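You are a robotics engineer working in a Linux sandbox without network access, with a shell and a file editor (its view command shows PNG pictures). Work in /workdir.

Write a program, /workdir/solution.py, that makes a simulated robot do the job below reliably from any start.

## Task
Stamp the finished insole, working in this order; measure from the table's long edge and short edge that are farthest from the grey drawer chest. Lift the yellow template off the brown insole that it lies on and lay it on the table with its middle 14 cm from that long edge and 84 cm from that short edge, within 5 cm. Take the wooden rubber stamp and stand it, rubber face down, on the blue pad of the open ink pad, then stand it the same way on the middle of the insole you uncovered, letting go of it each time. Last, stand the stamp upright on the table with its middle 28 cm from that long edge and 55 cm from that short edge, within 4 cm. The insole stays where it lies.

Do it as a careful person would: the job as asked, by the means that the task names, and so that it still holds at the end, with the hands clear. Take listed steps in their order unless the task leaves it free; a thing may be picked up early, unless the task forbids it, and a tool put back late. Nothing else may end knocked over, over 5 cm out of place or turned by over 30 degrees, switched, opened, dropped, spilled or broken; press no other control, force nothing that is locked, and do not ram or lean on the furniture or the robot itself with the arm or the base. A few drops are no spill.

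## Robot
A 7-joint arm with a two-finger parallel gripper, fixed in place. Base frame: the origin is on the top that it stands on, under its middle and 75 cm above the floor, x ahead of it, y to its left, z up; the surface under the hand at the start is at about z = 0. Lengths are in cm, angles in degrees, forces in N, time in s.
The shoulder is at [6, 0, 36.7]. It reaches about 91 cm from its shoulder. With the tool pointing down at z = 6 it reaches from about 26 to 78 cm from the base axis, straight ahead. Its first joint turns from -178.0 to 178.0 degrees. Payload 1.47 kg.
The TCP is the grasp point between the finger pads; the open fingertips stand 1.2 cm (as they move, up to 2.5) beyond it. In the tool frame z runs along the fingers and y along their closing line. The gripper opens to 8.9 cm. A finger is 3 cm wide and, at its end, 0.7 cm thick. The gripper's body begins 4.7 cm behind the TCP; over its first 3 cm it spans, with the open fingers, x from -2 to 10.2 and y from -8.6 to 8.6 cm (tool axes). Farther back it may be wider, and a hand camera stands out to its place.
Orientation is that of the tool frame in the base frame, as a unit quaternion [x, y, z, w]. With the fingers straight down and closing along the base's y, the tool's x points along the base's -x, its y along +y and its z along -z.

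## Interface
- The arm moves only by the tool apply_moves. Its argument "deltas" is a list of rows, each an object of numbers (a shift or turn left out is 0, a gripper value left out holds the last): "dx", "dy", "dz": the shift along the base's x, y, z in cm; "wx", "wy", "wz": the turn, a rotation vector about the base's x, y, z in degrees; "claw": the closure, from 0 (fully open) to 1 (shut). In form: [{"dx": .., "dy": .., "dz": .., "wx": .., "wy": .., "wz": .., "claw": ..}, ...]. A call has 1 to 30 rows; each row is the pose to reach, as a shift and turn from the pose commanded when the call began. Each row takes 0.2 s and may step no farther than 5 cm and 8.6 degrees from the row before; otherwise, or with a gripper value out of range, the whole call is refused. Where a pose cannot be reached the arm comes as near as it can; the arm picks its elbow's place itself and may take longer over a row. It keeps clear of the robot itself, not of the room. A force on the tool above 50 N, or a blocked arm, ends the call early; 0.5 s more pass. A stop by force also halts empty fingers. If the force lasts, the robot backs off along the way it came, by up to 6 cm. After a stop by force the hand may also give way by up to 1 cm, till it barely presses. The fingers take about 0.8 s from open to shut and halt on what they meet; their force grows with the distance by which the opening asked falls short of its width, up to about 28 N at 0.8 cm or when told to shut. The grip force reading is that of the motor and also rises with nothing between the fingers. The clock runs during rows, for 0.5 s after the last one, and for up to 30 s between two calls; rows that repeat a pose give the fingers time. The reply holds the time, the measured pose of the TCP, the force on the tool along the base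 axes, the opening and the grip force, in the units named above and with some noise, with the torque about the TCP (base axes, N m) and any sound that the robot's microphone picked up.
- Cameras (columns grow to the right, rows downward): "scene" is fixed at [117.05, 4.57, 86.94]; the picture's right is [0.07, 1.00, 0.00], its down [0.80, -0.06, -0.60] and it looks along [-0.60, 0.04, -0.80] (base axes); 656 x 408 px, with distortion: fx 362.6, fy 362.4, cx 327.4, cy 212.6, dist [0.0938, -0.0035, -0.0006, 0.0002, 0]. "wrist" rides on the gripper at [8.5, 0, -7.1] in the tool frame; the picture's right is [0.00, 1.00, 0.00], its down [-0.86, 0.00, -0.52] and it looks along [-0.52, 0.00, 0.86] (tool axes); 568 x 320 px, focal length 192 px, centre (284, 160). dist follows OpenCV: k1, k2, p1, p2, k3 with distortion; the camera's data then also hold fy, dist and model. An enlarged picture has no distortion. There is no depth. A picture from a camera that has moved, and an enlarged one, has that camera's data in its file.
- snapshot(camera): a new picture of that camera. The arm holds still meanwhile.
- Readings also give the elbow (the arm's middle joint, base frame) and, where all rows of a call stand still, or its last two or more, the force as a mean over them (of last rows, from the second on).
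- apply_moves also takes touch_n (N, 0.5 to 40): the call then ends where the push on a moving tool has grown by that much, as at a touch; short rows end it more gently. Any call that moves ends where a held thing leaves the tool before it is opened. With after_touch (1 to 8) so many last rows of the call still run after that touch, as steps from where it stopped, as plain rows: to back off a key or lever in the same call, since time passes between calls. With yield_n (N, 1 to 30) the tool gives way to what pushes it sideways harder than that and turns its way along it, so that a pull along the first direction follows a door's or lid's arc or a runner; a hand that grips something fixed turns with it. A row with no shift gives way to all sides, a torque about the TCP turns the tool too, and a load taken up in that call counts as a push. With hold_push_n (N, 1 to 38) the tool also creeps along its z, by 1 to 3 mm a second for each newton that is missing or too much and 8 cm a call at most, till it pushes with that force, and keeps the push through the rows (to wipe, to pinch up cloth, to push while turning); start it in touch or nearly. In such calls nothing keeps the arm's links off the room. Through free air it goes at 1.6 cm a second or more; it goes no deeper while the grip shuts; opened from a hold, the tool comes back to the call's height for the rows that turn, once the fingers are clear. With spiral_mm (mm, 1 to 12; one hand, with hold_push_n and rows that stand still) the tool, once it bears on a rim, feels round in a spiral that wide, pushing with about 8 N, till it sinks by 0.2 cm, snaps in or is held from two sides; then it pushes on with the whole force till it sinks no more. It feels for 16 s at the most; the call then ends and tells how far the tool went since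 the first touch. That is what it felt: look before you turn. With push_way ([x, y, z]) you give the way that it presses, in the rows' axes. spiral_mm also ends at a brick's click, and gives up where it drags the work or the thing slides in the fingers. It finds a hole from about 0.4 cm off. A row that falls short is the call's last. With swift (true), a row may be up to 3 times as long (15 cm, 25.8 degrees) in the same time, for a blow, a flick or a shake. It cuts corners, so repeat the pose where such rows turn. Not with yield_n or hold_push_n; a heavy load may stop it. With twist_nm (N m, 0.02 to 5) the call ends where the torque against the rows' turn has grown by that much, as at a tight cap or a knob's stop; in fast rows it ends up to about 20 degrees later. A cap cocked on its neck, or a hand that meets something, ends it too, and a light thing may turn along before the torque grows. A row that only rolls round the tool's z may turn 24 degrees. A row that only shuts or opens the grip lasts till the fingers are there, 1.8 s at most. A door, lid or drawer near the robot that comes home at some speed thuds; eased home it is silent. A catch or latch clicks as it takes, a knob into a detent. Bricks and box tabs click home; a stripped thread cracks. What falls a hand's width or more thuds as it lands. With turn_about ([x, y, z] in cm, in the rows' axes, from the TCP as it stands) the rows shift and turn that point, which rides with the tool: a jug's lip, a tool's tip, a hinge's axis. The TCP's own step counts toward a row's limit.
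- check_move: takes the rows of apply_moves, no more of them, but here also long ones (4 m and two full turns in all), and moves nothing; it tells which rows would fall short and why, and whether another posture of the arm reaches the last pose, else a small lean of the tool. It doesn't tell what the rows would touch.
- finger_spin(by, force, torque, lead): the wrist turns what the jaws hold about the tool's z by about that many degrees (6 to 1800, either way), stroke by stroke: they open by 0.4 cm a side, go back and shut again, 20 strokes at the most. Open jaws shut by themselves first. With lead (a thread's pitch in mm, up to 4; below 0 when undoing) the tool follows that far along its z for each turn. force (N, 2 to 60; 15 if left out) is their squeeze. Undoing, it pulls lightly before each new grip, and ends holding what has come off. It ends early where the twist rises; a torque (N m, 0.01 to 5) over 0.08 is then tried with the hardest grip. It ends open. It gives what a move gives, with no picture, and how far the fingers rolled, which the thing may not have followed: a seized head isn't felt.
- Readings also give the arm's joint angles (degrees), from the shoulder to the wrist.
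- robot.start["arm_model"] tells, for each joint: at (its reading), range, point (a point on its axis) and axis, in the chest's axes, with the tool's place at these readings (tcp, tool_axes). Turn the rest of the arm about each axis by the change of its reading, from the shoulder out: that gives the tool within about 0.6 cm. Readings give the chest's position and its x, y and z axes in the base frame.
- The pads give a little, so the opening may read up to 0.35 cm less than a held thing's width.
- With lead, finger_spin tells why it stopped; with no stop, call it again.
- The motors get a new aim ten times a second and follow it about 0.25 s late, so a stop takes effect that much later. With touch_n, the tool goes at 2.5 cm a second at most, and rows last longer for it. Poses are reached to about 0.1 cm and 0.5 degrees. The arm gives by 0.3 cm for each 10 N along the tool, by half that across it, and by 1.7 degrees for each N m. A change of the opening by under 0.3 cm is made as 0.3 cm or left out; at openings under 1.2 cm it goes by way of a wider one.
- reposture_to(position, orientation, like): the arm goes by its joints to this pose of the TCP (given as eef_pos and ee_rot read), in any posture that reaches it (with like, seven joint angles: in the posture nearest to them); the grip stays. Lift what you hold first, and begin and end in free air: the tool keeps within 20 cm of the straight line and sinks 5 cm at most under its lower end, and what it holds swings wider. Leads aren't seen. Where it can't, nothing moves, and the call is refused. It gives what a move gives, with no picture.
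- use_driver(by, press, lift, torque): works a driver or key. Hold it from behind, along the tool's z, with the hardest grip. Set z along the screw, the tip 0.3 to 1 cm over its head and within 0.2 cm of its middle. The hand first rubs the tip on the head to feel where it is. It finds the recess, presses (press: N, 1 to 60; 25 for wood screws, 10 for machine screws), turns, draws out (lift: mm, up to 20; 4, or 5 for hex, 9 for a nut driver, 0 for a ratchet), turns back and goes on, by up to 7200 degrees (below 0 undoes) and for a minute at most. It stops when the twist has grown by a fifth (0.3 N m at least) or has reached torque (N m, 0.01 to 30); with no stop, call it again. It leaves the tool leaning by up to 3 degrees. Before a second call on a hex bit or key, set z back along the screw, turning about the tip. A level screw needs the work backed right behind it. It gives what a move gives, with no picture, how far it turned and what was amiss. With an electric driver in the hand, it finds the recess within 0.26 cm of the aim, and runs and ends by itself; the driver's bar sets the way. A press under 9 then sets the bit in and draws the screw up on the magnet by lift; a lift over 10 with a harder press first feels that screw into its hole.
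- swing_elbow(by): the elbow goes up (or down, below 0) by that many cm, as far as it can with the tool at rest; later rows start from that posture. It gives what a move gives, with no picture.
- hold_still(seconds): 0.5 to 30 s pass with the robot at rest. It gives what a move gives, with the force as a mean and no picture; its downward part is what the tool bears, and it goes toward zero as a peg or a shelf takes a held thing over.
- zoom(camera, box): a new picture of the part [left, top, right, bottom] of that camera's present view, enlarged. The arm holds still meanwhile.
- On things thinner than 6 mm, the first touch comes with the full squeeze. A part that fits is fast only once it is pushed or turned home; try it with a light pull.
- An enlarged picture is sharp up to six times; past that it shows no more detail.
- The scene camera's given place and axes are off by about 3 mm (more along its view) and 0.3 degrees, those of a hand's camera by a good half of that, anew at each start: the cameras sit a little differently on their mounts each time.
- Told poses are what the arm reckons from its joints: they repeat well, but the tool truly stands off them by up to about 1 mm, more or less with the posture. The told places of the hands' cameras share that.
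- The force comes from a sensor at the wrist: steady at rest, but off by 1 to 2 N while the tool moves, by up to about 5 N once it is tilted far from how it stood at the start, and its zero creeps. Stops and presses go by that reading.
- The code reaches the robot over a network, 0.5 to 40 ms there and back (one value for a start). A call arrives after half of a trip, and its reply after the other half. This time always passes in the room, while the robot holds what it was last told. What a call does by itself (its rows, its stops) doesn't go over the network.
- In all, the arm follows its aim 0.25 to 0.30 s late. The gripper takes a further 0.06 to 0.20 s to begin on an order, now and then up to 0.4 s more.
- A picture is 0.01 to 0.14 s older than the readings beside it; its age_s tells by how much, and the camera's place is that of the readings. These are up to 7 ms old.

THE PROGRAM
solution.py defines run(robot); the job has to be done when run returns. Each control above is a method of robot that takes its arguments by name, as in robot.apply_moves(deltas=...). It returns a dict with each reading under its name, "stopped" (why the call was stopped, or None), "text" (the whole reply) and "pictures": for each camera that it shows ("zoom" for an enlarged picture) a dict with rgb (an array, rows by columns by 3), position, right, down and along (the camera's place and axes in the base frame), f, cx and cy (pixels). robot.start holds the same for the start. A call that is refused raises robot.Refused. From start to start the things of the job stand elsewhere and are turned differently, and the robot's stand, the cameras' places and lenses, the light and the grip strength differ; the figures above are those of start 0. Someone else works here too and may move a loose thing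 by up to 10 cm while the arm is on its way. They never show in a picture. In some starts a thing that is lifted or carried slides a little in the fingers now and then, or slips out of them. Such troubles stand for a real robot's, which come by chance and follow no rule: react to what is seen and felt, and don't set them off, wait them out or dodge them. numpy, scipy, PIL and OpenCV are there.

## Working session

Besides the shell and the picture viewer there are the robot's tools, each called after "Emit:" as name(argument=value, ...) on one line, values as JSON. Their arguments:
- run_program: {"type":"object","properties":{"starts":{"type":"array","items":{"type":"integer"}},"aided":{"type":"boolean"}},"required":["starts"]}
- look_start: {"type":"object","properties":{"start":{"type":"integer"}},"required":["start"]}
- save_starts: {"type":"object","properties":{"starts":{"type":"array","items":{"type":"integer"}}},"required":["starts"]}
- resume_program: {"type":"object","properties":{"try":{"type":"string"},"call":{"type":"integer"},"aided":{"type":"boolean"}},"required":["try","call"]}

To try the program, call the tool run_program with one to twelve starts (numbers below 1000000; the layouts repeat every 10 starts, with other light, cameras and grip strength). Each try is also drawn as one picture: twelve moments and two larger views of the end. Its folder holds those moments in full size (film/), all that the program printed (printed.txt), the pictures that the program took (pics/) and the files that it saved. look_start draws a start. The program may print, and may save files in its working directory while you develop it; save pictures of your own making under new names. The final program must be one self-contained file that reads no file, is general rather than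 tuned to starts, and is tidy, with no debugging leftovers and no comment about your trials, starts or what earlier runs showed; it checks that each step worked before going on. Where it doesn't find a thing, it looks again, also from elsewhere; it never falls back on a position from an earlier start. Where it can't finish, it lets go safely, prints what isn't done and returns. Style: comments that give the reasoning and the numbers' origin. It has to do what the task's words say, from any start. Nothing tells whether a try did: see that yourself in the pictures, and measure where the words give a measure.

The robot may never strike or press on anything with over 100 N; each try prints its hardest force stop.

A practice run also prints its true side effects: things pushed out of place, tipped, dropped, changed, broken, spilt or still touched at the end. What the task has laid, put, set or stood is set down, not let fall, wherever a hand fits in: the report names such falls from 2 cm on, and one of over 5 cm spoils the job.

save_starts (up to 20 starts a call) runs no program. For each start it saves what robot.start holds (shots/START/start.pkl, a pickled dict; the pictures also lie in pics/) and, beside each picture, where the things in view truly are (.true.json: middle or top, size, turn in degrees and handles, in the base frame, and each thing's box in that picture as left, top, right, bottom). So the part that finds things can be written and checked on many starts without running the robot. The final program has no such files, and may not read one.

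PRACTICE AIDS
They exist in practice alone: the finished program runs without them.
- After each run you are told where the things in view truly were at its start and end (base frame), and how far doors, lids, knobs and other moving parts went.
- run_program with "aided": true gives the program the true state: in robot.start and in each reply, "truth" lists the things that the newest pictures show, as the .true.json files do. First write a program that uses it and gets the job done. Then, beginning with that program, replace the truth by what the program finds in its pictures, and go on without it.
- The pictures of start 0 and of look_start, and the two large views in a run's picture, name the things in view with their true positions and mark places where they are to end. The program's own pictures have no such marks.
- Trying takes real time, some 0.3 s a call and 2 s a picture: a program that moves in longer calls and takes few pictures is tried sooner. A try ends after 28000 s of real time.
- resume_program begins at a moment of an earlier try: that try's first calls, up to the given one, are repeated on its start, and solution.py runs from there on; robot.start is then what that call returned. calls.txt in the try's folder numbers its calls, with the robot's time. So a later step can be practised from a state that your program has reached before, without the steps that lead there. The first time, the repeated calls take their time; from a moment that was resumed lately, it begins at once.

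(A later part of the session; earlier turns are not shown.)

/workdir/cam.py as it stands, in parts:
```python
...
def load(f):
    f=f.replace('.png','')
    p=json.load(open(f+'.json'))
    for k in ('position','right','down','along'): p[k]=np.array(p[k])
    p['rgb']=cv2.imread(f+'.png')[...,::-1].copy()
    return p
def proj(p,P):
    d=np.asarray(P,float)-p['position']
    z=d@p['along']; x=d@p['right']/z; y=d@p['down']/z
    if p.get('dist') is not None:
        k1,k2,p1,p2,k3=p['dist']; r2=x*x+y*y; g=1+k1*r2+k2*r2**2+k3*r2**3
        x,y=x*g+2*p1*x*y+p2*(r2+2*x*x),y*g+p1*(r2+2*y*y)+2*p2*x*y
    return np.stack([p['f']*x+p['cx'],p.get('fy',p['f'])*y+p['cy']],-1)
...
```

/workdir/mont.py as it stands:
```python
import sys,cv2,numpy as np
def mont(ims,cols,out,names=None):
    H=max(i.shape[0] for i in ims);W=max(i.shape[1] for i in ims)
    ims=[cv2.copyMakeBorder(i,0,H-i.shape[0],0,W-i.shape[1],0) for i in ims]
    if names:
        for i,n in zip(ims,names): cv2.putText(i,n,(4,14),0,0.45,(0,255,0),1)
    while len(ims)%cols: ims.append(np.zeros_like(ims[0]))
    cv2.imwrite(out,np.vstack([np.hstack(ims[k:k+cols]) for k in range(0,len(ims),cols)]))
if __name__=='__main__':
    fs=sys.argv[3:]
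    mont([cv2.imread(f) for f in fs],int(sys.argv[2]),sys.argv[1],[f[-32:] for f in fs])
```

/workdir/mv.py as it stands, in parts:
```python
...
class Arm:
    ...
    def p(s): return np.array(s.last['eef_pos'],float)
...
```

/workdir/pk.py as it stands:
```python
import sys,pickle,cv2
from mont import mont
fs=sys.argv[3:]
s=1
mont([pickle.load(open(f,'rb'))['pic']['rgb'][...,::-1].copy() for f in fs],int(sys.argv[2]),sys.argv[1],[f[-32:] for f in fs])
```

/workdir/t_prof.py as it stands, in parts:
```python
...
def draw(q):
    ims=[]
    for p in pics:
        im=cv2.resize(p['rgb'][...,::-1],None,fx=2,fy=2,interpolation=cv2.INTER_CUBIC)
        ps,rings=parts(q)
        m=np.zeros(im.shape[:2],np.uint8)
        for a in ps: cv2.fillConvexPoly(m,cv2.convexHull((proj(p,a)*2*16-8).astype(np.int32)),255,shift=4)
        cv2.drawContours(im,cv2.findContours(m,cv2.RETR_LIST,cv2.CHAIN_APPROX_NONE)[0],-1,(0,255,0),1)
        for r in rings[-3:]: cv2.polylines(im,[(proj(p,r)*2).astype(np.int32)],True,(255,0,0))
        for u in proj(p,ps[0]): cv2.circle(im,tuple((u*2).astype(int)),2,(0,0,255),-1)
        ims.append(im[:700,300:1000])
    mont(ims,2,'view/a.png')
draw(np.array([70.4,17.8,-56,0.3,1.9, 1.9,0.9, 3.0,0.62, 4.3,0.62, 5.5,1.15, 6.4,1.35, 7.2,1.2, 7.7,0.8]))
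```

Emit:
run_program(starts=[0,1,2,4,5,6], aided=true)

```text
start 0: the program ran to its end; ended at 72 s after 79 calls; force stops 0; side effects: none; picture: runs/007_start0/film.png
truly, at the start (base frame, cm): right marking template middle [42.6, 23.8, 1.0], turned -72.0 degrees; table front strip top [20.0, 21.5, 0.0], turned 180.0 degrees; rubber stamp middle [70.4, 17.8, 3.9], turned -56.0 degrees; ink pad top [56.6, -5.4, 1.4], turned 82.0 degrees; right insole middle [48.1, 19.0, 0.6], turned -90.0 degrees; table marking spot top [73.0, 10.0, 0.0], turned 180.0 degrees; marked left insole middle [29.4, -4.5, 7.4], turned 86.0 degrees; marked left insole middle [29.7, -3.9, 6.8], turned 87.0 degrees; marked left insole middle [29.9, -4.5, 6.2], turned 87.0 degrees; marked left insole middle [30.7, -4.6, 4.9], turned 90.0 degrees; marked left insole middle [30.4, -3.2, 5.5], turned 91.0 degrees; marked left insole middle [30.9, -4.1, 4.3], turned 91.0 degrees; marked left insole middle [31.3, -5.0, 3.7], turned 93.0 degrees; marked left insole middle [31.9, -5.5, 3.1], turned 93.0 degrees; marked left insole middle [31.7, -4.9, 2.5], turned 91.0 degrees; tally counter count key middle [19.0, -21.4, 5.2], slid to -0.0 (shut 0.0, open 0.4)
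truly, at the end (base frame, cm): right marking template middle [43.2, 24.7, 1.1], turned -71.0 degrees; rubber stamp middle [60.2, 7.2, 3.9], turned -91.0 degrees; ink pad top [56.6, -5.6, 1.4], turned 81.0 degrees; right insole middle [48.0, 19.0, 0.6], turned -89.0 degrees; table marking spot top [73.0, 10.0, 0.0], turned 180.0 degrees; wedge insole middle [75.3, -10.9, 9.2], turned 167.0 degrees; wedge insole middle [75.9, -10.0, 8.5], turned 167.0 degrees; wedge insole middle [75.0, -12.4, 9.9], turned 165.0 degrees; ink pad middle [53.1, -5.1, 0.8], turned 81.0 degrees; wedge insole middle [73.3, -15.8, 12.9], turned 158.0 degrees; wedge insole middle [72.7, -16.6, 13.6], turned 156.0 degrees; wedge insole middle [74.4, -14.3, 11.4], turned 163.0 degrees; wedge insole middle [73.9, -15.3, 12.1], turned 160.0 degrees; wedge insole middle [75.6, -10.2, 7.8], turned 170.0 degrees; wedge insole middle [75.1, -13.6, 10.7], turned 162.0 degrees; wedge insole middle [76.4, -9.4, 7.0], turned 169.0 degrees
truly, parts that move: tally counter count key slides from 0 (shut) to 4 (open) mm: -0 at the start, -0 to -0 on the way, -0 at the end
.9]
pic sheld1
carry 52.1 [48.03, 19.05, 11.36] [-0.1, -0.2, -0.3] 2.65 28.2  {}
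      * rubber stamp [47.9 19.   8.4] -93.0 1 rel [-0.1 -0.1 -3. ]
carry 52.9 [48.03, 18.94, 11.36] [0.3, 0.2, -0.6] 2.65 28.1  {}
      * rubber stamp [47.9 18.9  8.4] -94.0 0 rel [-0.1 -0.  -3. ]
pic scarry1
down 53.7 [48.04, 19.03, 8.33] [0.4, -0.3, 2.2] 2.65 27.5  {}
      * right marking template [43.4 24.5  1.4] -71.0 5 rel [-4.6  5.5 -6.9]
      * rubber stamp [48.  19.   5.4] -94.0 1 rel [-0.  -0.  -2.9]
down 54.6 [47.99, 18.99, 8.26] [0.0, -0.4, 0.0] 2.65 27.9 stopped in row 2: the force on the tool changed by as much as was aske {}
      * right marking template [43.2 24.6  1.4] -70.0 5 rel [-4.8  5.6 -6.9]
      * rubber stamp [47.9 19.   5.4] -94.0 2 rel [-0.1  0.  -2.9]
claw 55.9 [47.99, 19.0, 8.25] [-0.2, -0.3, -0.2] 7.13 0.1  {'mean force': [-0.23, -0.27, -0.18]}
      * right marking template [43.2 24.6  1.3] -71.0 6 rel [-4.8  5.6 -7. ]
      * rubber stamp [47.5 18.9  5.4] -94.0 6 rel [-0.5 -0.1 -2.8]
up 57.2 [47.95, 19.03, 18.29] [-0.2, 0.0, -0.2] 8.88 0.1  {}
pic sdone1
over 58.4 [47.54, 18.91, 19.89] [0.1, 0.0, 0.4] 8.88 0.0  {}
over 59.1 [47.54, 18.91, 19.86] [0.1, 0.0, 0.4] 8.88 0.1  {}
pic slook2
hover 60.1 [47.43, 18.92, 13.91] [0.5, 0.1, 0.5] 8.88 0.1  {}
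pic shover2
down 61.3 [47.61, 18.83, 8.25] [0.2, -0.2, 0.2] 8.88 0.1  {}
claw 62.8 [47.46, 18.87, 8.23] [0.2, 0.2, -0.2] 2.51 28.1  {'mean force': [0.19, 0.11, 0.04]}
pic sgrip2
lift 64.2 [47.51, 18.86, 13.21] [0.0, 0.1, 0.0] 2.51 27.5  {}
      * right marking template [43.2 24.7  1.1] -71.0 8 rel [ -4.3   5.8 -12.1]
      * rubber stamp [47.5 18.9 10.4] -94.0 6 rel [-0.   0.  -2.8]
pic sheld2
carry 66.0 [60.02, 7.02, 10.73] [0.1, 0.5, -0.2] 2.51 27.8  {}
      * rubber stamp [60.1  7.1  7.9] -94.0 6 rel [ 0.1  0.1 -2.8]
carry 66.7 [60.01, 6.97, 10.73] [0.0, 0.1, -0.1] 2.51 28.0  {}
pic scarry2
down 67.5 [60.06, 7.02, 7.71] [0.1, -0.1, -0.1] 2.51 27.9  {}
      * rubber stamp [60.1  7.   4.9] -94.0 6 rel [ 0.  -0.  -2.8]
down 68.9 [60.0, 6.99, 6.92] [0.0, 0.5, -0.7] 2.48 28.0 stopped in row 4: the force on the tool changed by as much as was aske {}
      * rubber stamp [60.   7.   4.1] -94.0 5 rel [ 0.   0.  -2.8]
claw 70.0 [60.0, 7.0, 6.92] [-0.2, 0.4, -0.3] 7.13 0.0  {'mean force': [-0.14, 0.42, -0.35]}
      * rubber stamp [60.2  7.2  3.9] -91.0 0 rel [ 0.2  0.2 -3. ]
up 71.3 [59.92, 6.99, 16.99] [0.3, -0.1, 0.4] 8.88 0.0  {}
pic sdone2
end 72.5 [59.95, 6.97, 26.91] [0.3, 0.0, -0.2] 8.88 0.0  {}

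start 1: the program ran to its end; ended at 80 s after 79 calls; force stops 0; side effects: none; picture: runs/007_start1/film.png
truly, at the start (base frame, cm): right marking template middle [42.6, 23.8, 1.0], turned -72.0 degrees; table front strip top [20.0, 21.5, 0.0], turned 180.0 degrees; rubber stamp middle [69.7, 9.1, 3.9], turned -24.0 degrees; ink pad top [49.0, -0.4, 1.4], turned 180.0 degrees; right insole middle [48.1, 19.0, 0.6], turned -90.0 degrees; table marking spot top [73.0, 10.0, 0.0], turned 180.0 degrees; pen middle [65.8, 27.6, 0.5], turned -153.0 degrees; marked left insole middle [30.4, -3.2, 5.5], turned 91.0 degrees; marked left insole middle [29.7, -3.9, 6.8], turned 87.0 degrees; marked left insole middle [29.4, -4.5, 7.4], turned 86.0 degrees; marked left insole middle [29.9, -4.5, 6.2], turned 87.0 degrees; ink pad middle [49.0, -4.0, 0.8], turned 180.0 degrees; marked left insole middle [30.9, -4.1, 4.3], turned 91.0 degrees; marked left insole middle [30.7, -4.6, 4.9], turned 90.0 degrees; marked left insole middle [32.4, -3.4, 1.8], turned 92.0 degrees; marked left insole middle [31.3, -5.0, 3.7], turned 93.0 degrees
truly, at the end (base frame, cm): right marking template middle [31.5, 22.4, 0.5], turned -54.0 degrees; table front strip top [20.0, 21.5, 0.0], turned 180.0 degrees; rubber stamp middle [59.9, 7.7, 3.9], turned -91.0 degrees; ink pad top [49.0, -0.4, 1.4], turned -180.0 degrees; right insole middle [48.0, 19.3, 0.6], turned -90.0 degrees; table marking spot top [73.0, 10.0, 0.0], turned 180.0 degrees; wedge insole middle [75.3, -10.9, 9.2], turned 167.0 degrees; wedge insole middle [75.9, -10.0, 8.5], turned 167.0 degrees; wedge insole middle [75.0, -12.4, 9.9], turned 165.0 degrees; wedge insole middle [73.3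, -15.8, 12.9], turned 158.0 degrees; wedge insole middle [72.7, -16.6, 13.6], turned 156.0 degrees; wedge insole middle [74.4, -14.3, 11.4], turned 163.0 degrees; wedge insole middle [75.6, -10.2, 7.8], turned 170.0 degrees; wedge insole middle [73.9, -15.3, 12.1], turned 160.0 degrees; wedge insole middle [75.1, -13.6, 10.7], turned 162.0 degrees; ink pad middle [49.0, -4.0, 0.8], turned -180.0 degrees
 0.0 1 rel [-0.  -0.  -2.9]
pic sgrip1
lift 51.9 [48.97, -0.29, 13.12] [-0.1, -0.4, -0.3] 2.65 27.9  {}
      * rubber stamp [49.  -0.3 10.2] 0.0 0 rel [ 0.  -0.  -2.9]
pic sheld1
carry 54.8 [48.08, 18.99, 11.36] [0.1, -0.3, -0.3] 2.65 27.6  {}
      * rubber stamp [48.2 19.   8.5] -90.0 1 rel [ 0.1  0.  -2.9]
carry 55.6 [48.0, 18.94, 11.21] [-0.2, -0.3, -0.6] 2.65 28.4  {}
      * rubber stamp [48.1 18.9  8.4] -91.0 1 rel [ 0.1 -0.  -2.8]
pic scarry1
down 56.3 [47.96, 19.05, 8.37] [-0.1, -0.3, -0.1] 2.65 28.1  {}
      * rubber stamp [48.  19.1  5.5] -90.0 1 rel [ 0.   0.1 -2.9]
down 57.8 [48.0, 18.97, 7.67] [0.0, -0.2, -0.3] 2.65 28.0 stopped in row 5: the force on the tool changed by as much as was aske {}
      * rubber stamp [48.1 19.   4.8] -90.0 1 rel [ 0.1  0.  -2.9]
claw 59.1 [47.96, 19.03, 7.67] [-0.1, -0.3, 0.5] 7.15 0.0  {'mean force': [0.01, -0.47, 0.26]}
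      * rubber stamp [48.1 18.8  4.6] -90.0 4 rel [ 0.1 -0.2 -3.1]
up 60.4 [47.9, 19.04, 17.77] [-0.1, -0.4, 0.0] 8.83 0.0  {}
pic sdone1
over 64.0 [48.15, 18.76, 19.0] [0.2, -0.3, -0.2] 8.83 0.1  {}
over 64.7 [48.08, 18.85, 19.14] [0.1, -0.2, -0.2] 8.83 0.1  {}
pic slook2
hover 65.7 [48.19, 18.74, 13.12] [0.2, -0.1, -0.1] 8.83 0.2  {}
pic shover2
down 66.8 [47.97, 18.82, 7.3] [-0.3, -0.3, 0.0] 8.83 0.1  {}
claw 68.4 [48.02, 18.8, 7.33] [0.5, -0.1, -0.1] 2.44 28.6  {'mean force': [0.24, -0.25, -0.01]}
      * right insole [48.  19.3  0.6] -90.0 0 rel [-0.   0.5 -6.7]
pic sgrip2
lift 69.8 [48.02, 18.81, 12.43] [-0.1, -0.2, -0.5] 2.44 27.9  {}
      * rubber stamp [48.1 18.9  9.7] -91.0 4 rel [ 0.1  0.1 -2.7]
pic sheld2
carry 71.5 [60.04, 7.06, 10.6] [0.2, -0.2, -0.1] 2.44 28.4  {}
      * rubber stamp [60.   7.3  7.8] -91.0 7 rel [-0.   0.2 -2.8]
carry 72.3 [59.95, 6.94, 10.7] [0.4, -0.7, -0.1] 2.44 27.8  {}
      * rubber stamp [59.9  7.2  7.9] -91.0 7 rel [-0.1  0.3 -2.8]
pic scarry2
down 73.9 [60.03, 6.92, 7.77] [0.1, -0.2, -0.2] 2.44 27.9  {}
      * rubber stamp [60.   7.1  5. ] -91.0 7 rel [-0.   0.2 -2.8]
down 75.4 [60.16, 6.96, 6.99] [-0.2, -0.2, 0.6] 2.44 27.7 stopped in row 5: the force on the tool changed by as much as was aske {}
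      * rubber stamp [60.1  7.2  4.2] -91.0 7 rel [-0.1  0.2 -2.8]
claw 77.5 [60.0, 7.03, 6.95] [-0.1, -0.6, 0.0] 7.08 0.1  {'mean force': [0.07, -0.35, 0.16]}
      * rubber stamp [59.9  7.7  3.9] -91.0 0 rel [-0.1  0.7 -3.1]
up 78.7 [59.93, 7.01, 16.87] [0.0, -0.2, -0.1] 8.88 0.1  {}
pic sdone2
end 79.8 [59.99, 7.1, 26.91] [-0.3, -0.1, 0.1] 8.88 0.0  {}

start 2: the program ran to its end; ended at 80 s after 79 calls; force stops 0; side effects: none; picture: runs/007_start2/film.png
truly, at the start (base frame, cm): right marking template middle [42.6, 23.8, 1.0], turned -72.0 degrees; table front strip top [20.0, 21.5, 0.0], turned 180.0 degrees; rubber stamp middle [73.6, 8.9, 3.9], turned 12.0 degrees; ink pad top [49.0, -0.4, 1.4], turned 180.0 degrees; right insole middle [48.1, 19.0, 0.6], turned -90.0 degrees; table marking spot top [73.0, 10.0, 0.0], turned 180.0 degrees; marked left insole middle [29.7, -3.9, 6.8], turned 87.0 degrees; marked left insole middle [30.4, -3.2, 5.5], turned 91.0 degrees; marked left insole middle [29.4, -4.5, 7.4], turned 86.0 degrees; marked left insole middle [29.9, -4.5, 6.2], turned 87.0 degrees; marked left insole middle [30.9, -4.1, 4.3], turned 91.0 degrees; marked left insole middle [30.7, -4.6, 4.9], turned 90.0 degrees; marked left insole middle [32.4, -3.4, 1.8], turned 92.0 degrees; marked left insole middle [31.3, -5.0, 3.7], turned 93.0 degrees; marked left insole middle [31.7, -4.9, 2.5], turned 91.0 degrees; marked left insole middle [31.9, -5.5, 3.1], turned 93.0 degrees
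truly, at the end (base frame, cm): right marking template middle [31.4, 22.3, 0.5], turned -56.0 degrees; table front strip top [20.0, 21.5, 0.0], turned 180.0 degrees; rubber stamp middle [59.9, 7.5, 3.9], turned -88.0 degrees; ink pad top [49.1, -0.4, 1.4], turned 180.0 degrees; right insole middle [47.9, 19.2, 0.6], turned -88.0 degrees; table marking spot top [73.0, 10.0, 0.0], turned 180.0 degrees; wedge insole middle [75.3, -10.9, 9.2], turned 167.0 degrees; wedge insole middle [75.9, -10.0, 8.5], turned 167.0 degrees; wedge insole middle [75.0, -12.4, 9.9], turned 165.0 degrees; wedge insole middle [73.3, -15.8, 12.9], turned 158.0 degrees; wedge insole middle [72.7, -16.6, 13.6], turned 156.0 degrees; wedge insole middle [74.4, -14.3, 11.4], turned 163.0 degrees; wedge insole middle [75.6, -10.2, 7.8], turned 170.0 degrees; wedge insole middle [73.9, -15.3, 12.1], turned 160.0 degrees; ink pad middle [49.1, -4.0, 0.8], turned 180.0 degrees; wedge insole middle [75.1, -13.6, 10.7], turned 162.0 degrees
stamp [49.  -0.4  5.3] 0.0 1 rel [-0.   0.1 -2.8]
pic sgrip1
lift 53.9 [48.96, -0.47, 13.08] [0.1, 0.0, -0.3] 2.64 27.9  {}
      * rubber stamp [48.9 -0.4 10.2] 0.0 1 rel [-0.1  0.1 -2.9]
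pic sheld1
carry 56.9 [47.94, 18.9, 11.35] [0.1, 0.0, -0.2] 2.64 27.9  {}
      * rubber stamp [47.9 19.1  8.5] -88.0 1 rel [-0.   0.2 -2.8]
carry 57.6 [47.94, 19.03, 11.35] [0.2, 0.0, -0.4] 2.64 28.1  {}
pic scarry1
down 58.4 [47.89, 19.06, 8.22] [-0.1, 0.1, -0.6] 2.64 28.1  {}
      * rubber stamp [47.8 19.2  5.3] -88.0 2 rel [-0.1  0.1 -2.9]
down 59.8 [47.89, 18.95, 7.71] [-0.1, -0.1, 0.3] 2.64 28.1 stopped in row 4: the force on the tool changed by as much as was aske {}
      * rubber stamp [47.8 19.1  4.8] -88.0 1 rel [-0.1  0.2 -2.9]
claw 61.1 [47.9, 18.95, 7.71] [0.1, 0.1, 0.0] 7.04 0.0  {'mean force': [0.03, 0.17, 0.11]}
      * rubber stamp [47.7 18.9  4.6] -87.0 4 rel [-0.2 -0.1 -3.1]
up 62.3 [47.81, 19.01, 17.69] [0.0, 0.1, -0.3] 8.83 0.1  {}
pic sdone1
over 65.9 [47.75, 18.89, 19.14] [0.0, 0.1, -0.1] 8.83 0.0  {}
over 66.7 [47.76, 18.89, 19.14] [0.0, 0.2, -0.1] 8.83 0.0  {}
pic slook2
hover 67.7 [47.59, 18.94, 13.03] [0.0, 0.3, 0.2] 8.83 0.0  {}
pic shover2
down 68.9 [47.8, 18.89, 7.43] [0.1, -0.1, 0.4] 8.83 0.2  {}
claw 70.2 [47.78, 18.86, 7.42] [0.1, 0.2, 0.1] 2.51 27.6  {'mean force': [-0.02, 0.11, 0.11]}
      * rubber stamp [47.7 19.1  4.6] -88.0 4 rel [-0.1  0.2 -2.8]
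      * right insole [47.9 19.2  0.6] -88.0 0 rel [ 0.1  0.3 -6.8]
pic sgrip2
lift 71.6 [47.8, 18.84, 12.43] [0.1, 0.3, -0.7] 2.51 28.0  {}
      * rubber stamp [47.7 19.1  9.7] -88.0 4 rel [-0.1  0.3 -2.7]
pic sheld2
carry 73.4 [59.92, 7.03, 10.7] [0.0, 0.5, -0.4] 2.48 27.7  {}
      * rubber stamp [59.9  7.3  7.9] -87.0 4 rel [-0.   0.3 -2.8]
carry 74.2 [60.06, 6.96, 10.62] [-0.1, 0.3, -0.5] 2.48 28.0  {}
      * rubber stamp [60.   7.2  7.8] -88.0 4 rel [-0.1  0.2 -2.8]
pic scarry2
down 75.1 [59.93, 7.06, 7.76] [-0.2, 0.2, -0.7] 2.48 28.3  {}
      * rubber stamp [59.8  7.3  5. ] -88.0 4 rel [-0.1  0.2 -2.8]
down 76.7 [60.04, 6.98, 6.84] [0.3, 0.6, 0.4] 2.48 27.7 stopped in row 5: the force on the tool changed by as much as was aske {}
      * rubber stamp [59.9  7.2  4.1] -88.0 4 rel [-0.1  0.2 -2.7]
claw 77.8 [60.01, 6.97, 6.81] [0.0, 0.2, 0.0] 7.13 0.1  {'mean force': [0.13, 0.31, 0.03]}
      * rubber stamp [59.9  7.5  3.9] -88.0 0 rel [-0.1  0.5 -2.9]
up 79.2 [60.01, 6.99, 16.87] [0.1, 0.4, -0.1] 8.87 0.1  {}
pic sdone2
end 80.3 [59.98, 6.99, 26.91] [0.3, -0.1, -0.2] 8.87 0.0  {}

start 4: the program ran to its end; ended at 78 s after 79 calls; force stops 0; side effects: none; picture: runs/007_start4/film.png
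truly, at the start (base frame, cm): right marking template middle [42.6, 23.8, 1.0], turned -72.0 degrees; table front strip top [20.0, 21.5, 0.0], turned 180.0 degrees; rubber stamp middle [77.1, 7.7, 3.9], turned 1.0 degrees; ink pad top [45.8, -3.1, 1.4], turned -96.0 degrees; right insole middle [48.1, 19.0, 0.6], turned -90.0 degrees; table marking spot top [73.0, 10.0, 0.0], turned 180.0 degrees; pen middle [65.8, 27.6, 0.5], turned -153.0 degrees; marked left insole middle [30.4, -3.2, 5.5], turned 91.0 degrees; marked left insole middle [29.7, -3.9, 6.8], turned 87.0 degrees; marked left insole middle [29.4, -4.5, 7.4], turned 86.0 degrees; marked left insole middle [29.9, -4.5, 6.2], turned 87.0 degrees
truly, at the end (base frame, cm): right marking template middle [31.3, 22.3, 0.5], turned -55.0 degrees; table front strip top [20.0, 21.5, 0.0], turned 180.0 degrees; rubber stamp middle [59.9, 7.2, 3.9], turned 90.0 degrees; ink pad top [45.8, -3.0, 1.4], turned -96.0 degrees; right insole middle [48.0, 19.1, 0.6], turned -89.0 degrees; table marking spot top [73.0, 10.0, 0.0], turned 180.0 degrees; wedge insole middle [75.3, -10.9, 9.2], turned 167.0 degrees; wedge insole middle [75.9, -10.0, 8.5], turned 167.0 degrees; wedge insole middle [75.0, -12.4, 9.9], turned 165.0 degrees; wedge insole middle [73.3, -15.8, 12.9], turned 158.0 degrees; wedge insole middle [72.7, -16.6, 13.6], turned 156.0 degrees; wedge insole middle [74.4, -14.3, 11.4], turned 163.0 degrees; wedge insole middle [75.6, -10.2, 7.8], turned 170.0 degrees; wedge insole middle [73.9, -15.3, 12.1], turned 160.0 degrees; wedge insole middle [75.1, -13.6, 10.7], turned 162.0 degrees; wedge insole middle [76.4, -9.4, 7.0], turned 169.0 degrees
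down 52.5 [45.62, -3.02, 8.02] [-0.3, -0.3, -0.3] 8.89 0.1  {}
claw 54.0 [45.59, -3.02, 8.06] [-0.2, -0.4, 0.0] 2.62 28.4  {'mean force': [-0.23, -0.33, -0.14]}
pic sgrip1
lift 55.3 [45.57, -3.06, 13.07] [-0.1, -0.2, -0.7] 2.62 27.4  {}
      * rubber stamp [45.7 -3.1 10.3] 83.0 0 rel [ 0.1 -0.  -2.8]
pic sheld1
carry 57.5 [48.05, 19.0, 11.34] [-0.1, -0.3, -0.5] 2.62 28.3  {}
      * rubber stamp [48.2 19.   8.5] 90.0 0 rel [ 0.2  0.  -2.8]
carry 58.2 [48.01, 19.03, 11.3] [-0.1, -0.1, -0.8] 2.62 27.6  {}
pic scarry1
down 59.1 [48.01, 18.95, 8.27] [-0.1, 0.0, -0.5] 2.62 27.8  {}
      * rubber stamp [48.2 18.9  5.5] 90.0 0 rel [ 0.2 -0.1 -2.8]
down 60.5 [48.0, 19.04, 7.63] [-0.5, -0.2, 0.0] 2.62 27.6 stopped in row 4: the force on the tool changed by as much as was aske {}
      * rubber stamp [48.2 19.   4.8] 90.0 0 rel [ 0.2 -0.  -2.8]
claw 61.8 [48.01, 19.02, 7.64] [-0.3, -0.2, -0.2] 7.17 0.0  {'mean force': [-0.29, -0.33, -0.29]}
      * rubber stamp [48.2 18.8  4.6] 91.0 4 rel [ 0.2 -0.2 -3. ]
up 63.1 [47.98, 18.99, 17.6] [-0.2, -0.3, -0.1] 8.89 0.1  {}
pic sdone1
over 64.2 [48.22, 18.79, 19.17] [0.0, -0.5, -0.2] 8.89 0.1  {}
over 64.9 [48.24, 18.8, 19.05] [-0.3, 0.0, -0.2] 8.89 0.0  {}
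pic slook2
hover 65.9 [48.15, 18.73, 13.14] [-0.5, -0.1, -0.6] 8.89 0.0  {}
pic shover2
down 67.2 [48.19, 18.85, 7.38] [-0.2, -0.3, -0.1] 8.86 0.1  {}
claw 68.7 [48.18, 18.87, 7.38] [0.3, -0.3, -0.2] 2.48 28.1  {'mean force': [0.01, -0.22, -0.22]}
pic sgrip2
lift 70.0 [48.23, 18.84, 12.43] [-0.1, -0.2, -0.9] 2.48 27.2  {}
      * rubber stamp [48.1 18.9  9.7] 90.0 3 rel [-0.1  0.1 -2.7]
pic sheld2
carry 71.8 [59.99, 7.07, 10.58] [-0.2, 0.5, -0.4] 2.48 27.8  {}
      * rubber stamp [59.9  7.2  7.8] 91.0 4 rel [-0.1  0.1 -2.8]
carry 72.5 [59.97, 6.99, 10.81] [-0.4, 0.0, -0.8] 2.48 27.7  {}
      * rubber stamp [59.9  7.1  8.1] 91.0 3 rel [-0.1  0.1 -2.7]
pic scarry2
down 73.2 [60.04, 7.03, 7.64] [-0.2, 0.1, -0.9] 2.48 28.2  {}
      * rubber stamp [60.   7.1  4.9] 90.0 4 rel [-0.   0.1 -2.7]
down 74.7 [60.0, 6.96, 6.78] [-0.4, 0.0, 0.2] 2.48 27.3 stopped in row 5: the force on the tool changed by as much as was aske {}
      * rubber stamp [59.9  7.   4. ] 90.0 3 rel [-0.1  0.  -2.8]
claw 76.1 [59.99, 6.98, 6.76] [-0.4, 0.1, -0.3] 7.07 0.0  {'mean force': [-0.33, 0.09, -0.25]}
      * rubber stamp [59.9  7.2  3.9] 90.0 0 rel [-0.1  0.2 -2.9]
up 77.2 [59.95, 6.94, 16.77] [-0.8, 0.1, -0.3] 8.89 0.1  {}
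pic sdone2
end 78.5 [60.02, 6.97, 26.8] [-0.4, -0.2, -0.5] 8.89 0.0  {}

start 5: the program crashed; ended at 16 s after 15 calls; force stops 0; side effects: template is still touched; picture: runs/007_start5/film.png
truly, at the start (base frame, cm): right marking template middle [42.6, 23.8, 1.0], turned -72.0 degrees; table front strip top [20.0, 21.5, 0.0], turned 180.0 degrees; rubber stamp middle [74.2, 5.3, 3.9], turned -77.0 degrees; ink pad top [47.1, -0.5, 1.4], turned 173.0 degrees; right insole middle [48.1, 19.0, 0.6], turned -90.0 degrees; table marking spot top [73.0, 10.0, 0.0], turned 180.0 degrees; wedge insole middle [72.7, -16.6, 13.6], turned 156.0 degrees; wedge insole middle [73.3, -15.8, 12.9], turned 158.0 degrees; ink pad middle [46.7, -4.1, 0.8], turned 173.0 degrees; wedge insole middle [73.9, -15.3, 12.1], turned 160.0 degrees; wedge insole middle [74.4, -14.3, 11.4], turned 163.0 degrees; paper slip middle [64.0, -7.5, 0.1], its own corners [[66.5, -3.8, 0.0], [61.5, -3.8, 0.0], [61.5, -11.2, 0.0], [66.5, -11.2, 0.0]], 100% lying open; work sheet middle [58.0, -23.3, 0.0], its own corners [[65.6, -13.1, 0.0], [50.8, -12.8, 0.0], [50.4, -33.5, 0.0], [65.2, -33.8, 0.0]], 100% lying open; wedge insole middle [75.1, -13.6, 10.7], turned 162.0 degrees; wedge insole middle [75.0, -12.4, 9.9], turned 165.0 degrees; wedge insole middle [75.3, -10.9, 9.2], turned 167.0 degrees
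truly, at the end (base frame, cm): right marking template middle [42.9, 23.7, 4.7], turned -69.0 degrees; table front strip top [20.0, 21.5, 0.0], turned 180.0 degrees; rubber stamp middle [74.2, 5.3, 3.9], turned -77.0 degrees; ink pad top [47.1, -0.5, 1.4], turned 173.0 degrees; right insole middle [48.0, 19.0, 0.6], turned -90.0 degrees; table marking spot top [73.0, 10.0, 0.0], turned 180.0 degrees; pen middle [65.8, 27.6, 0.5], turned -153.0 degrees; ink pad middle [46.7, -4.1, 0.8], turned 173.0 degrees; marked left insole middle [30.4, -3.2, 5.5], turned 91.0 degrees; marked left insole middle [32.4, -3.4, 1.8], turned 92.0 degrees; marked left insole middle [30.9, -4.1, 4.3], turned 91.0 degrees; marked left insole middle [29.7, -3.9, 6.8], turned 87.0 degrees; marked left insole middle [30.7, -4.6, 4.9], turned 90.0 degrees; marked left insole middle [29.9, -4.5, 6.2], turned 87.0 degrees; marked left insole middle [31.7, -4.9, 2.5], turned 91.0 degrees; marked left insole middle [29.4, -4.5, 7.4], turned 86.0 degrees
up 1.4 [52.0, -11.77, 33.96] [0.0, 0.1, -0.7] 8.88 0.0  {}
survey 5.0 [60.03, 7.98, 45.01] [0.0, -0.1, 0.0] 8.88 0.0  {}
pic survey
look 7.6 [39.76, 32.49, 20.97] [-0.4, 0.5, -0.3] 8.88 0.1  {}
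pic tlook
hover 9.1 [40.86, 29.19, 9.99] [0.0, -0.6, -0.2] 8.4 0.1  {}
hover 9.8 [40.75, 29.42, 9.99] [0.0, -0.6, -0.3] 8.4 0.1  {}
pic thover
down 10.8 [40.85, 29.39, 4.21] [-0.1, 0.3, 0.1] 8.4 0.2  {}
down 12.1 [40.8, 29.36, 2.21] [-0.2, -0.3, -0.2] 8.4 0.1  {}
claw 13.8 [40.9, 29.46, 2.61] [-0.8, 0.3, 7.4] 6.92 27.7  {'mean force': [-0.18, 0.12, 5.21]}
      * right marking template [43.2 24.   1.1] -69.0 6 rel [ 2.3 -5.5 -1.5]
      * right insole [48.  19.   0.6] -90.0 1 rel [  7.1 -10.5  -2. ]
pic tgrip
lift 15.5 [40.65, 29.23, 6.62] [-0.1, 0.0, -0.5] 6.72 27.2  {}
      * right marking template [42.9 23.7  4.7] -69.0 4 rel [ 2.2 -5.5 -1.9]
      * right insole [48.  19.   0.6] -90.0 0 rel [  7.4 -10.2  -6. ]
Traceback (most recent call last):
  File "solution.py", line 80, in run
    a.to('lift',w+[0,0,7],step=1.5); a.pic('theld')
                                     ~~~~~^^^^^^^^^
  File "solution.py", line 62, in pic
    r=s.r.snapshot(camera='wrist'); s.note(r)
                                    ~~~~~~^^^
  File "solution.py", line 42, in note
    if n in s.T and (np.linalg.norm(c-s.T[n][0])>0.15 or abs(wrap(t['yaw']-s.T[n][1]))>2 or t.get('tilt')!=s.T[n][2]): print('      *',n,c,t['yaw'],t.get('tilt'),'rel',np.round(c-r['eef_pos'],1))
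                                                                                                                                                                                   ~^^^^^^^^^^^
KeyError: 'eef_pos'

start 6: the program ran to its end; ended at 79 s after 79 calls; force stops 0; side effects: none; picture: runs/007_start6/film.png
truly, at the start (base frame, cm): right marking template middle [42.6, 23.8, 1.0], turned -72.0 degrees; table front strip top [20.0, 21.5, 0.0], turned 180.0 degrees; rubber stamp middle [78.2, 14.1, 3.9], turned 49.0 degrees; ink pad top [49.0, -0.4, 1.4], turned 180.0 degrees; right insole middle [48.1, 19.0, 0.6], turned -90.0 degrees; table marking spot top [73.0, 10.0, 0.0], turned 180.0 degrees; pen middle [65.8, 27.6, 0.5], turned -153.0 degrees; ink pad middle [49.0, -4.0, 0.8], turned 180.0 degrees; marked left insole middle [30.4, -3.2, 5.5], turned 91.0 degrees; marked left insole middle [29.7, -3.9, 6.8], turned 87.0 degrees; marked left insole middle [29.4, -4.5, 7.4], turned 86.0 degrees; marked left insole middle [29.9, -4.5, 6.2], turned 87.0 degrees; marked left insole middle [30.9, -4.1, 4.3], turned 91.0 degrees; marked left insole middle [30.7, -4.6, 4.9], turned 90.0 degrees; marked left insole middle [32.4, -3.4, 1.8], turned 92.0 degrees; marked left insole middle [31.3, -5.0, 3.7], turned 93.0 degrees
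truly, at the end (base frame, cm): right marking template middle [31.5, 22.4, 0.5], turned -55.0 degrees; table front strip top [20.0, 21.5, 0.0], turned 180.0 degrees; rubber stamp middle [60.0, 7.3, 3.9], turned -80.0 degrees; ink pad top [49.0, -0.4, 1.4], turned 180.0 degrees; right insole middle [48.0, 19.1, 0.6], turned -90.0 degrees; table marking spot top [73.0, 10.0, 0.0], turned 180.0 degrees; wedge insole middle [75.3, -10.9, 9.2], turned 167.0 degrees; wedge insole middle [75.9, -10.0, 8.5], turned 167.0 degrees; wedge insole middle [75.0, -12.4, 9.9], turned 165.0 degrees; wedge insole middle [73.3, -15.8, 12.9], turned 158.0 degrees; wedge insole middle [72.7, -16.6, 13.6], turned 156.0 degrees; wedge insole middle [74.4, -14.3, 11.4], turned 163.0 degrees; wedge insole middle [75.6, -10.2, 7.8], turned 170.0 degrees; wedge insole middle [73.9, -15.3, 12.1], turned 160.0 degrees; ink pad middle [49.0, -4.0, 0.8], turned 180.0 degrees; wedge insole middle [75.1, -13.6, 10.7], turned 162.0 degrees
 -0.63, 0.13]}
      * rubber stamp [49.  -0.4  5.3] 0.0 1 rel [ 0.   0.  -2.8]
pic sgrip1
lift 52.3 [48.91, -0.41, 13.04] [-0.6, -0.6, -0.5] 2.64 27.4  {}
      * rubber stamp [48.9 -0.4 10.2] 0.0 0 rel [-0.   0.  -2.8]
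pic sheld1
carry 55.3 [48.07, 19.0, 11.29] [-0.4, -0.4, -0.2] 2.59 28.0  {}
      * rubber stamp [48.2 19.   8.5] -82.0 3 rel [ 0.1  0.  -2.8]
carry 56.0 [48.05, 18.99, 11.28] [-0.4, -0.5, -0.3] 2.59 27.6  {}
pic scarry1
down 56.8 [47.95, 18.98, 8.35] [-0.6, -0.3, -0.2] 2.59 27.7  {}
      * rubber stamp [48.1 19.   5.6] -82.0 3 rel [ 0.1  0.  -2.8]
down 58.2 [47.95, 18.99, 7.62] [-0.8, -0.7, -0.4] 2.59 27.6 stopped in row 4: the force on the tool changed by as much as was aske {}
      * rubber stamp [48.  19.1  4.9] -81.0 2 rel [ 0.   0.1 -2.7]
claw 59.5 [47.97, 18.99, 7.62] [-0.8, -0.8, 0.0] 7.12 0.1  {'mean force': [-0.85, -0.7, 0.02]}
      * rubber stamp [48.3 18.9  4.6] -80.0 4 rel [ 0.3 -0.1 -3. ]
up 60.7 [47.94, 19.0, 17.72] [-0.3, -0.6, 0.0] 8.88 0.1  {}
pic sdone1
over 64.4 [48.34, 18.91, 19.08] [-0.5, -0.9, -0.4] 8.88 0.1  {}
over 65.1 [48.28, 18.95, 19.05] [-0.5, -0.8, -0.2] 8.88 0.1  {}
pic slook2
hover 66.1 [48.32, 18.88, 13.16] [-0.7, -0.4, 0.2] 8.88 0.1  {}
pic shover2
down 67.3 [48.27, 18.9, 7.36] [-0.2, -0.3, -0.4] 8.88 0.1  {}
claw 68.8 [48.31, 18.83, 7.28] [-0.5, -0.5, -0.1] 2.59 28.0  {'mean force': [-0.32, -0.66, -0.27]}
      * rubber stamp [48.3 19.   4.7] -80.0 3 rel [-0.   0.2 -2.6]
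pic sgrip2
lift 70.2 [48.23, 18.81, 12.3] [-0.8, -0.9, -0.4] 2.59 28.1  {}
      * rubber stamp [48.2 18.9  9.7] -80.0 3 rel [-0.   0.1 -2.6]
pic sheld2
carry 72.0 [60.06, 7.09, 10.76] [0.0, -0.5, -0.6] 2.59 27.9  {}
      * rubber stamp [60.   7.2  8.1] -80.0 3 rel [-0.1  0.1 -2.7]
carry 72.7 [59.96, 6.93, 10.62] [-0.2, -0.6, -0.4] 2.59 27.8  {}
      * rubber stamp [59.9  7.1  8. ] -80.0 3 rel [-0.1  0.2 -2.6]
pic scarry2
down 73.6 [59.98, 7.08, 7.71] [0.0, -0.8, -0.5] 2.59 27.7  {}
      * rubber stamp [60.   7.2  5.1] -80.0 3 rel [ 0.   0.1 -2.6]
down 75.3 [60.03, 6.98, 6.62] [-0.5, -0.6, 0.3] 2.59 28.0 stopped in row 6: the force on the tool changed by as much as was aske {}
      * rubber stamp [60.   7.1  4. ] -80.0 3 rel [-0.   0.1 -2.6]
claw 76.7 [60.03, 6.99, 6.61] [-0.5, -0.7, 0.3] 7.07 0.1  {'mean force': [-0.48, -0.68, 0.3]}
      * rubber stamp [60.   7.3  3.9] -80.0 0 rel [-0.   0.3 -2.7]
up 77.8 [59.95, 7.03, 16.66] [-0.5, -0.7, -0.4] 8.88 0.1  {}
pic sdone2
end 79.0 [59.95, 6.94, 26.62] [0.0, -0.8, -0.3] 8.88 0.1  {}
```

```bash
cd /workdir; for s in 0 1 2 4 6; do echo == $s; sed -n '/pic thover/,/pic ttop/p' runs/007_start$s/printed.txt | sed -e "s/{'mean force.*//; s/the force on the tool changed.*//;s/right marking //" | grep -v '^pic' | cut -c1-130; done; grep -h -i -E "sound|thud|left the" runs/007*/printed.txt | cut -c1-250
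```

```text
== 0
down 10.6 [40.82, 29.27, 4.19] [0.8, 0.0, 0.3] 8.4 0.0  {}
down 12.0 [40.74, 29.41, 2.25] [0.2, 0.2, 0.2] 8.4 0.1  {}
claw 13.6 [40.85, 29.5, 2.52] [-0.4, 0.5, 5.6] 7.07 27.9  
      * template [42.9 24.1  1.1] -69.0 8 rel [ 2.  -5.4 -1.4]
      * right insole [48.  19.   0.6] -89.0 3 rel [  7.1 -10.5  -1.9]
lift 14.9 [40.69, 29.28, 6.28] [0.5, -0.1, 0.3] 1.59 2.1 stopped in row 3: the held thing left the tool; the commanded pose is  {}
      * template [43.2 24.3  1.1] -71.0 8 rel [ 2.5 -5.  -5.2]
      * right insole [48.  19.   0.6] -89.0 0 rel [  7.3 -10.3  -5.7]
carry 16.5 [27.92, 26.92, 7.01] [0.5, -0.2, 0.6] 0.0 22.4  {}
down 17.2 [27.87, 26.99, 3.78] [-0.3, -0.6, 0.7] 0.0 22.7  {}
down 18.8 [27.94, 26.97, 2.47] [-0.3, -0.4, 1.3] 0.0 22.4 stopped in row 6: 
claw 20.6 [27.93, 26.92, 2.46] [-0.1, -0.1, 0.0] 8.83 0.1  
up 21.7 [27.81, 27.02, 13.97] [-0.2, 0.2, 0.1] 8.83 0.1  {}
top 23.4 [25.22, 31.31, 16.07] [-0.3, -0.2, 0.5] 8.83 0.1  {}
== 1
down 13.6 [40.87, 29.34, 4.24] [0.1, 0.0, 0.0] 8.39 0.0  {}
down 14.9 [40.71, 29.37, 2.23] [0.0, -0.1, 0.2] 8.39 0.1  {}
claw 16.8 [40.88, 29.47, 2.54] [-0.1, 0.2, 5.1] 6.92 27.2  
      * template [43.1 24.1  1.1] -69.0 6 rel [ 2.2 -5.4 -1.4]
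lift 18.0 [40.64, 29.24, 6.63] [0.1, -0.1, -0.3] 6.76 27.6  {}
      * template [42.9 23.9  5. ] -69.0 5 rel [ 2.3 -5.3 -1.6]
carry 19.6 [27.94, 26.95, 7.11] [0.3, -0.2, -0.1] 6.67 25.5  {}
      * template [31.5 22.3  5. ] -55.0 2 rel [ 3.6 -4.6 -2.1]
down 20.3 [27.91, 27.02, 3.75] [-0.1, 0.2, -0.4] 6.67 25.8  {}
      * template [31.4 22.4  1.6] -55.0 1 rel [ 3.5 -4.6 -2.2]
down 21.9 [27.89, 26.97, 2.63] [-0.3, -0.4, 0.8] 6.67 25.6 stopped in row 5: 
      * template [31.5 22.4  0.6] -54.0 3 rel [ 3.6 -4.6 -2. ]
claw 23.0 [27.89, 26.97, 2.62] [-0.1, -0.2, -0.1] 8.88 0.1  
      * template [31.5 22.4  0.5] -54.0 1 rel [ 3.6 -4.6 -2.1]
up 24.5 [27.87, 26.88, 14.01] [0.0, -0.1, 0.0] 8.88 0.1  {}
top 26.0 [25.24, 31.3, 16.05] [-0.3, -0.2, 0.5] 8.88 0.0  {}
== 2
down 13.8 [40.82, 29.41, 4.22] [0.2, 0.3, 0.3] 8.4 0.0  {}
down 15.1 [40.78, 29.25, 2.22] [-0.2, 0.1, 1.1] 8.4 0.6  {}
      * right insole [48.1 19.   0.6] -90.0 1 rel [  7.3 -10.2  -1.6]
claw 16.8 [40.91, 29.41, 2.55] [0.5, -0.4, 7.3] 6.97 27.5  
      * template [42.9 24.   1. ] -70.0 6 rel [ 2.  -5.4 -1.5]
      * right insole [48.  19.1  0.5] -88.0 0 rel [  7.1 -10.3  -2. ]
lift 18.6 [40.63, 29.18, 6.67] [-0.3, -0.1, -0.3] 6.76 27.8  {}
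      * template [42.8 23.8  4.9] -70.0 4 rel [ 2.2 -5.4 -1.8]
      * right insole [47.9 19.   0.6] -88.0 0 rel [  7.3 -10.2  -6.1]
carry 20.1 [27.84, 26.98, 6.98] [0.1, 0.3, -0.1] 6.76 28.0  {}
      * template [31.3 22.3  5.2] -56.0 5 rel [ 3.5 -4.7 -1.8]
down 20.9 [27.91, 27.03, 3.83] [-0.2, 0.0, -0.6] 6.76 27.3  {}
      * template [31.3 22.3  2. ] -56.0 4 rel [ 3.4 -4.7 -1.8]
down 22.5 [27.98, 27.01, 2.65] [-0.1, 0.4, 0.5] 6.76 27.0 stopped in row 5: 
      * template [31.4 22.3  0.5] -56.0 2 rel [ 3.4 -4.7 -2.2]
claw 23.6 [27.98, 27.0, 2.65] [0.2, 0.2, 0.1] 8.87 0.0  
      * template [31.4 22.3  0.5] -56.0 1 rel [ 3.4 -4.7 -2.2]
up 24.9 [27.85, 26.92, 13.97] [-0.1, 0.4, 0.0] 8.87 0.0  {}
top 26.4 [25.25, 31.27, 16.04] [0.0, 0.1, -0.3] 8.87 0.0  {}
== 4
down 13.4 [40.82, 29.38, 4.12] [0.2, -0.1, 0.2] 8.4 0.0  {}
down 14.7 [40.72, 29.37, 2.28] [-0.1, 0.0, -0.3] 8.4 0.2  {}
claw 16.4 [40.9, 29.48, 2.63] [-0.1, -0.2, 6.6] 6.93 27.6  
      * template [43.  24.   1.1] -70.0 7 rel [ 2.1 -5.5 -1.5]
lift 18.0 [40.6, 29.29, 6.63] [0.0, 0.0, -0.6] 6.72 27.5  {}
      * template [42.8 23.9  4.8] -69.0 5 rel [ 2.2 -5.4 -1.8]
carry 19.6 [27.89, 26.88, 7.04] [0.1, 0.6, -0.5] 6.72 27.8  {}
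      * template [31.3 22.2  5.2] -55.0 5 rel [ 3.4 -4.7 -1.8]
down 20.5 [27.89, 26.94, 3.78] [-0.2, 0.2, -0.3] 6.72 27.8  {}
      * template [31.3 22.2  1.9] -55.0 4 rel [ 3.4 -4.7 -1.9]
down 22.0 [27.94, 27.09, 2.7] [0.1, -0.2, 0.1] 6.68 27.2 stopped in row 5: 
      * template [31.4 22.4  0.6] -55.0 2 rel [ 3.5 -4.7 -2.1]
claw 23.1 [27.89, 26.96, 2.69] [-0.1, -0.1, 0.0] 8.89 0.0  
      * template [31.3 22.3  0.5] -55.0 1 rel [ 3.4 -4.7 -2.2]
up 24.2 [27.84, 26.89, 14.04] [-0.5, 0.0, -0.4] 8.89 0.1  {}
top 25.9 [25.32, 31.43, 16.02] [-0.2, 0.0, -0.2] 8.89 0.1  {}
== 6
down 13.8 [40.78, 29.41, 4.13] [-0.1, -0.5, 0.5] 8.4 0.1  {}
down 15.2 [40.77, 29.36, 2.25] [-0.4, -0.3, 0.3] 8.4 0.2  {}
claw 16.9 [40.97, 29.47, 2.64] [-1.8, -0.2, 7.0] 6.88 26.8  
      * template [43.1 24.1  1.1] -69.0 6 rel [ 2.1 -5.4 -1.5]
      * right insole [48.  19.   0.6] -90.0 1 rel [  7.  -10.5  -2. ]
lift 18.0 [40.57, 29.19, 6.59] [-0.5, -0.6, -0.8] 6.64 27.6  {}
      * template [42.9 23.9  4.8] -69.0 6 rel [ 2.3 -5.3 -1.8]
      * right insole [48.  19.   0.6] -90.0 0 rel [  7.4 -10.2  -6. ]
carry 19.6 [27.92, 27.02, 7.09] [0.1, -0.3, -0.4] 6.64 27.7  {}
      * template [31.4 22.4  5.3] -55.0 6 rel [ 3.5 -4.6 -1.8]
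down 20.4 [27.96, 26.97, 3.72] [-0.8, -0.4, 0.1] 6.64 27.3  {}
      * template [31.5 22.4  1.9] -55.0 5 rel [ 3.5 -4.6 -1.8]
down 21.8 [27.96, 26.94, 2.8] [-0.1, -0.5, 0.9] 6.59 26.8 stopped in row 5: 
      * template [31.5 22.3  0.5] -55.0 2 rel [ 3.5 -4.6 -2.3]
claw 23.0 [27.96, 26.94, 2.79] [-0.2, -0.3, 0.1] 8.88 0.1  
      * template [31.5 22.4  0.5] -55.0 1 rel [ 3.5 -4.5 -2.3]
up 24.1 [27.78, 26.97, 13.96] [-0.1, -0.5, 0.2] 8.88 0.0  {}
top 25.7 [25.27, 31.33, 16.05] [-0.8, 0.2, 0.0] 8.88 0.1  {}
lift 14.9 [40.69, 29.28, 6.28] [0.5, -0.1, 0.3] 1.59 2.1 stopped in row 3: the held thing left the tool; the commanded pose is  {}
```

```bash
cd /workdir; cat > t_tpl.py <<'EOF'
from cam import *
from mont import mont
import pickle,glob
ims=[]
for f in sorted(glob.glob('runs/007_start[1246]/d05_ttop.pkl')):
    d=pickle.load(open(f,'rb')); p=d['pic']; c,y,_=d['T']['right marking template']
    u=np.array([np.cos(np.radians(y+180)),np.sin(np.radians(y+180)),0]); v=np.cross([0,0,1],u)
    res=0.03
    V,U=np.meshgrid(np.arange(7,-7,-res),np.arange(-13,13,res),indexing='ij')
    P=np.array([c[0],c[1],1.0])+U[...,None]*u+V[...,None]*v
    uv=proj(p,P).astype(np.float32)-0.5
    im=cv2.remap(p['rgb'][...,::-1].copy(),uv[...,0],uv[...,1],cv2.INTER_CUBIC)
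    for a in range(-12,13): cv2.line(im,(int((a+13)/res),0),(int((a+13)/res),999),(255,100,0) if a%5 else (0,0,255),1) if a%1==0 else 0; cv2.putText(im,str(a),(int((a+13)/res)+2,12),0,0.4,(0,255,0))
    for a in range(-6,7): im[int((7-a)/res),::2]=(255,100,0) if a%5 else (0,0,255); cv2.putText(im,str(a),(0,int((7-a)/res)),0,0.4,(0,255,0))
    ims.append(im)
mont(ims,2,'view/a.png')
EOF
python3 t_tpl.py; python3 pk.py view/b.png 3 runs/007_start[01]/d0[234]*.pkl
```

```text
(no output)
```

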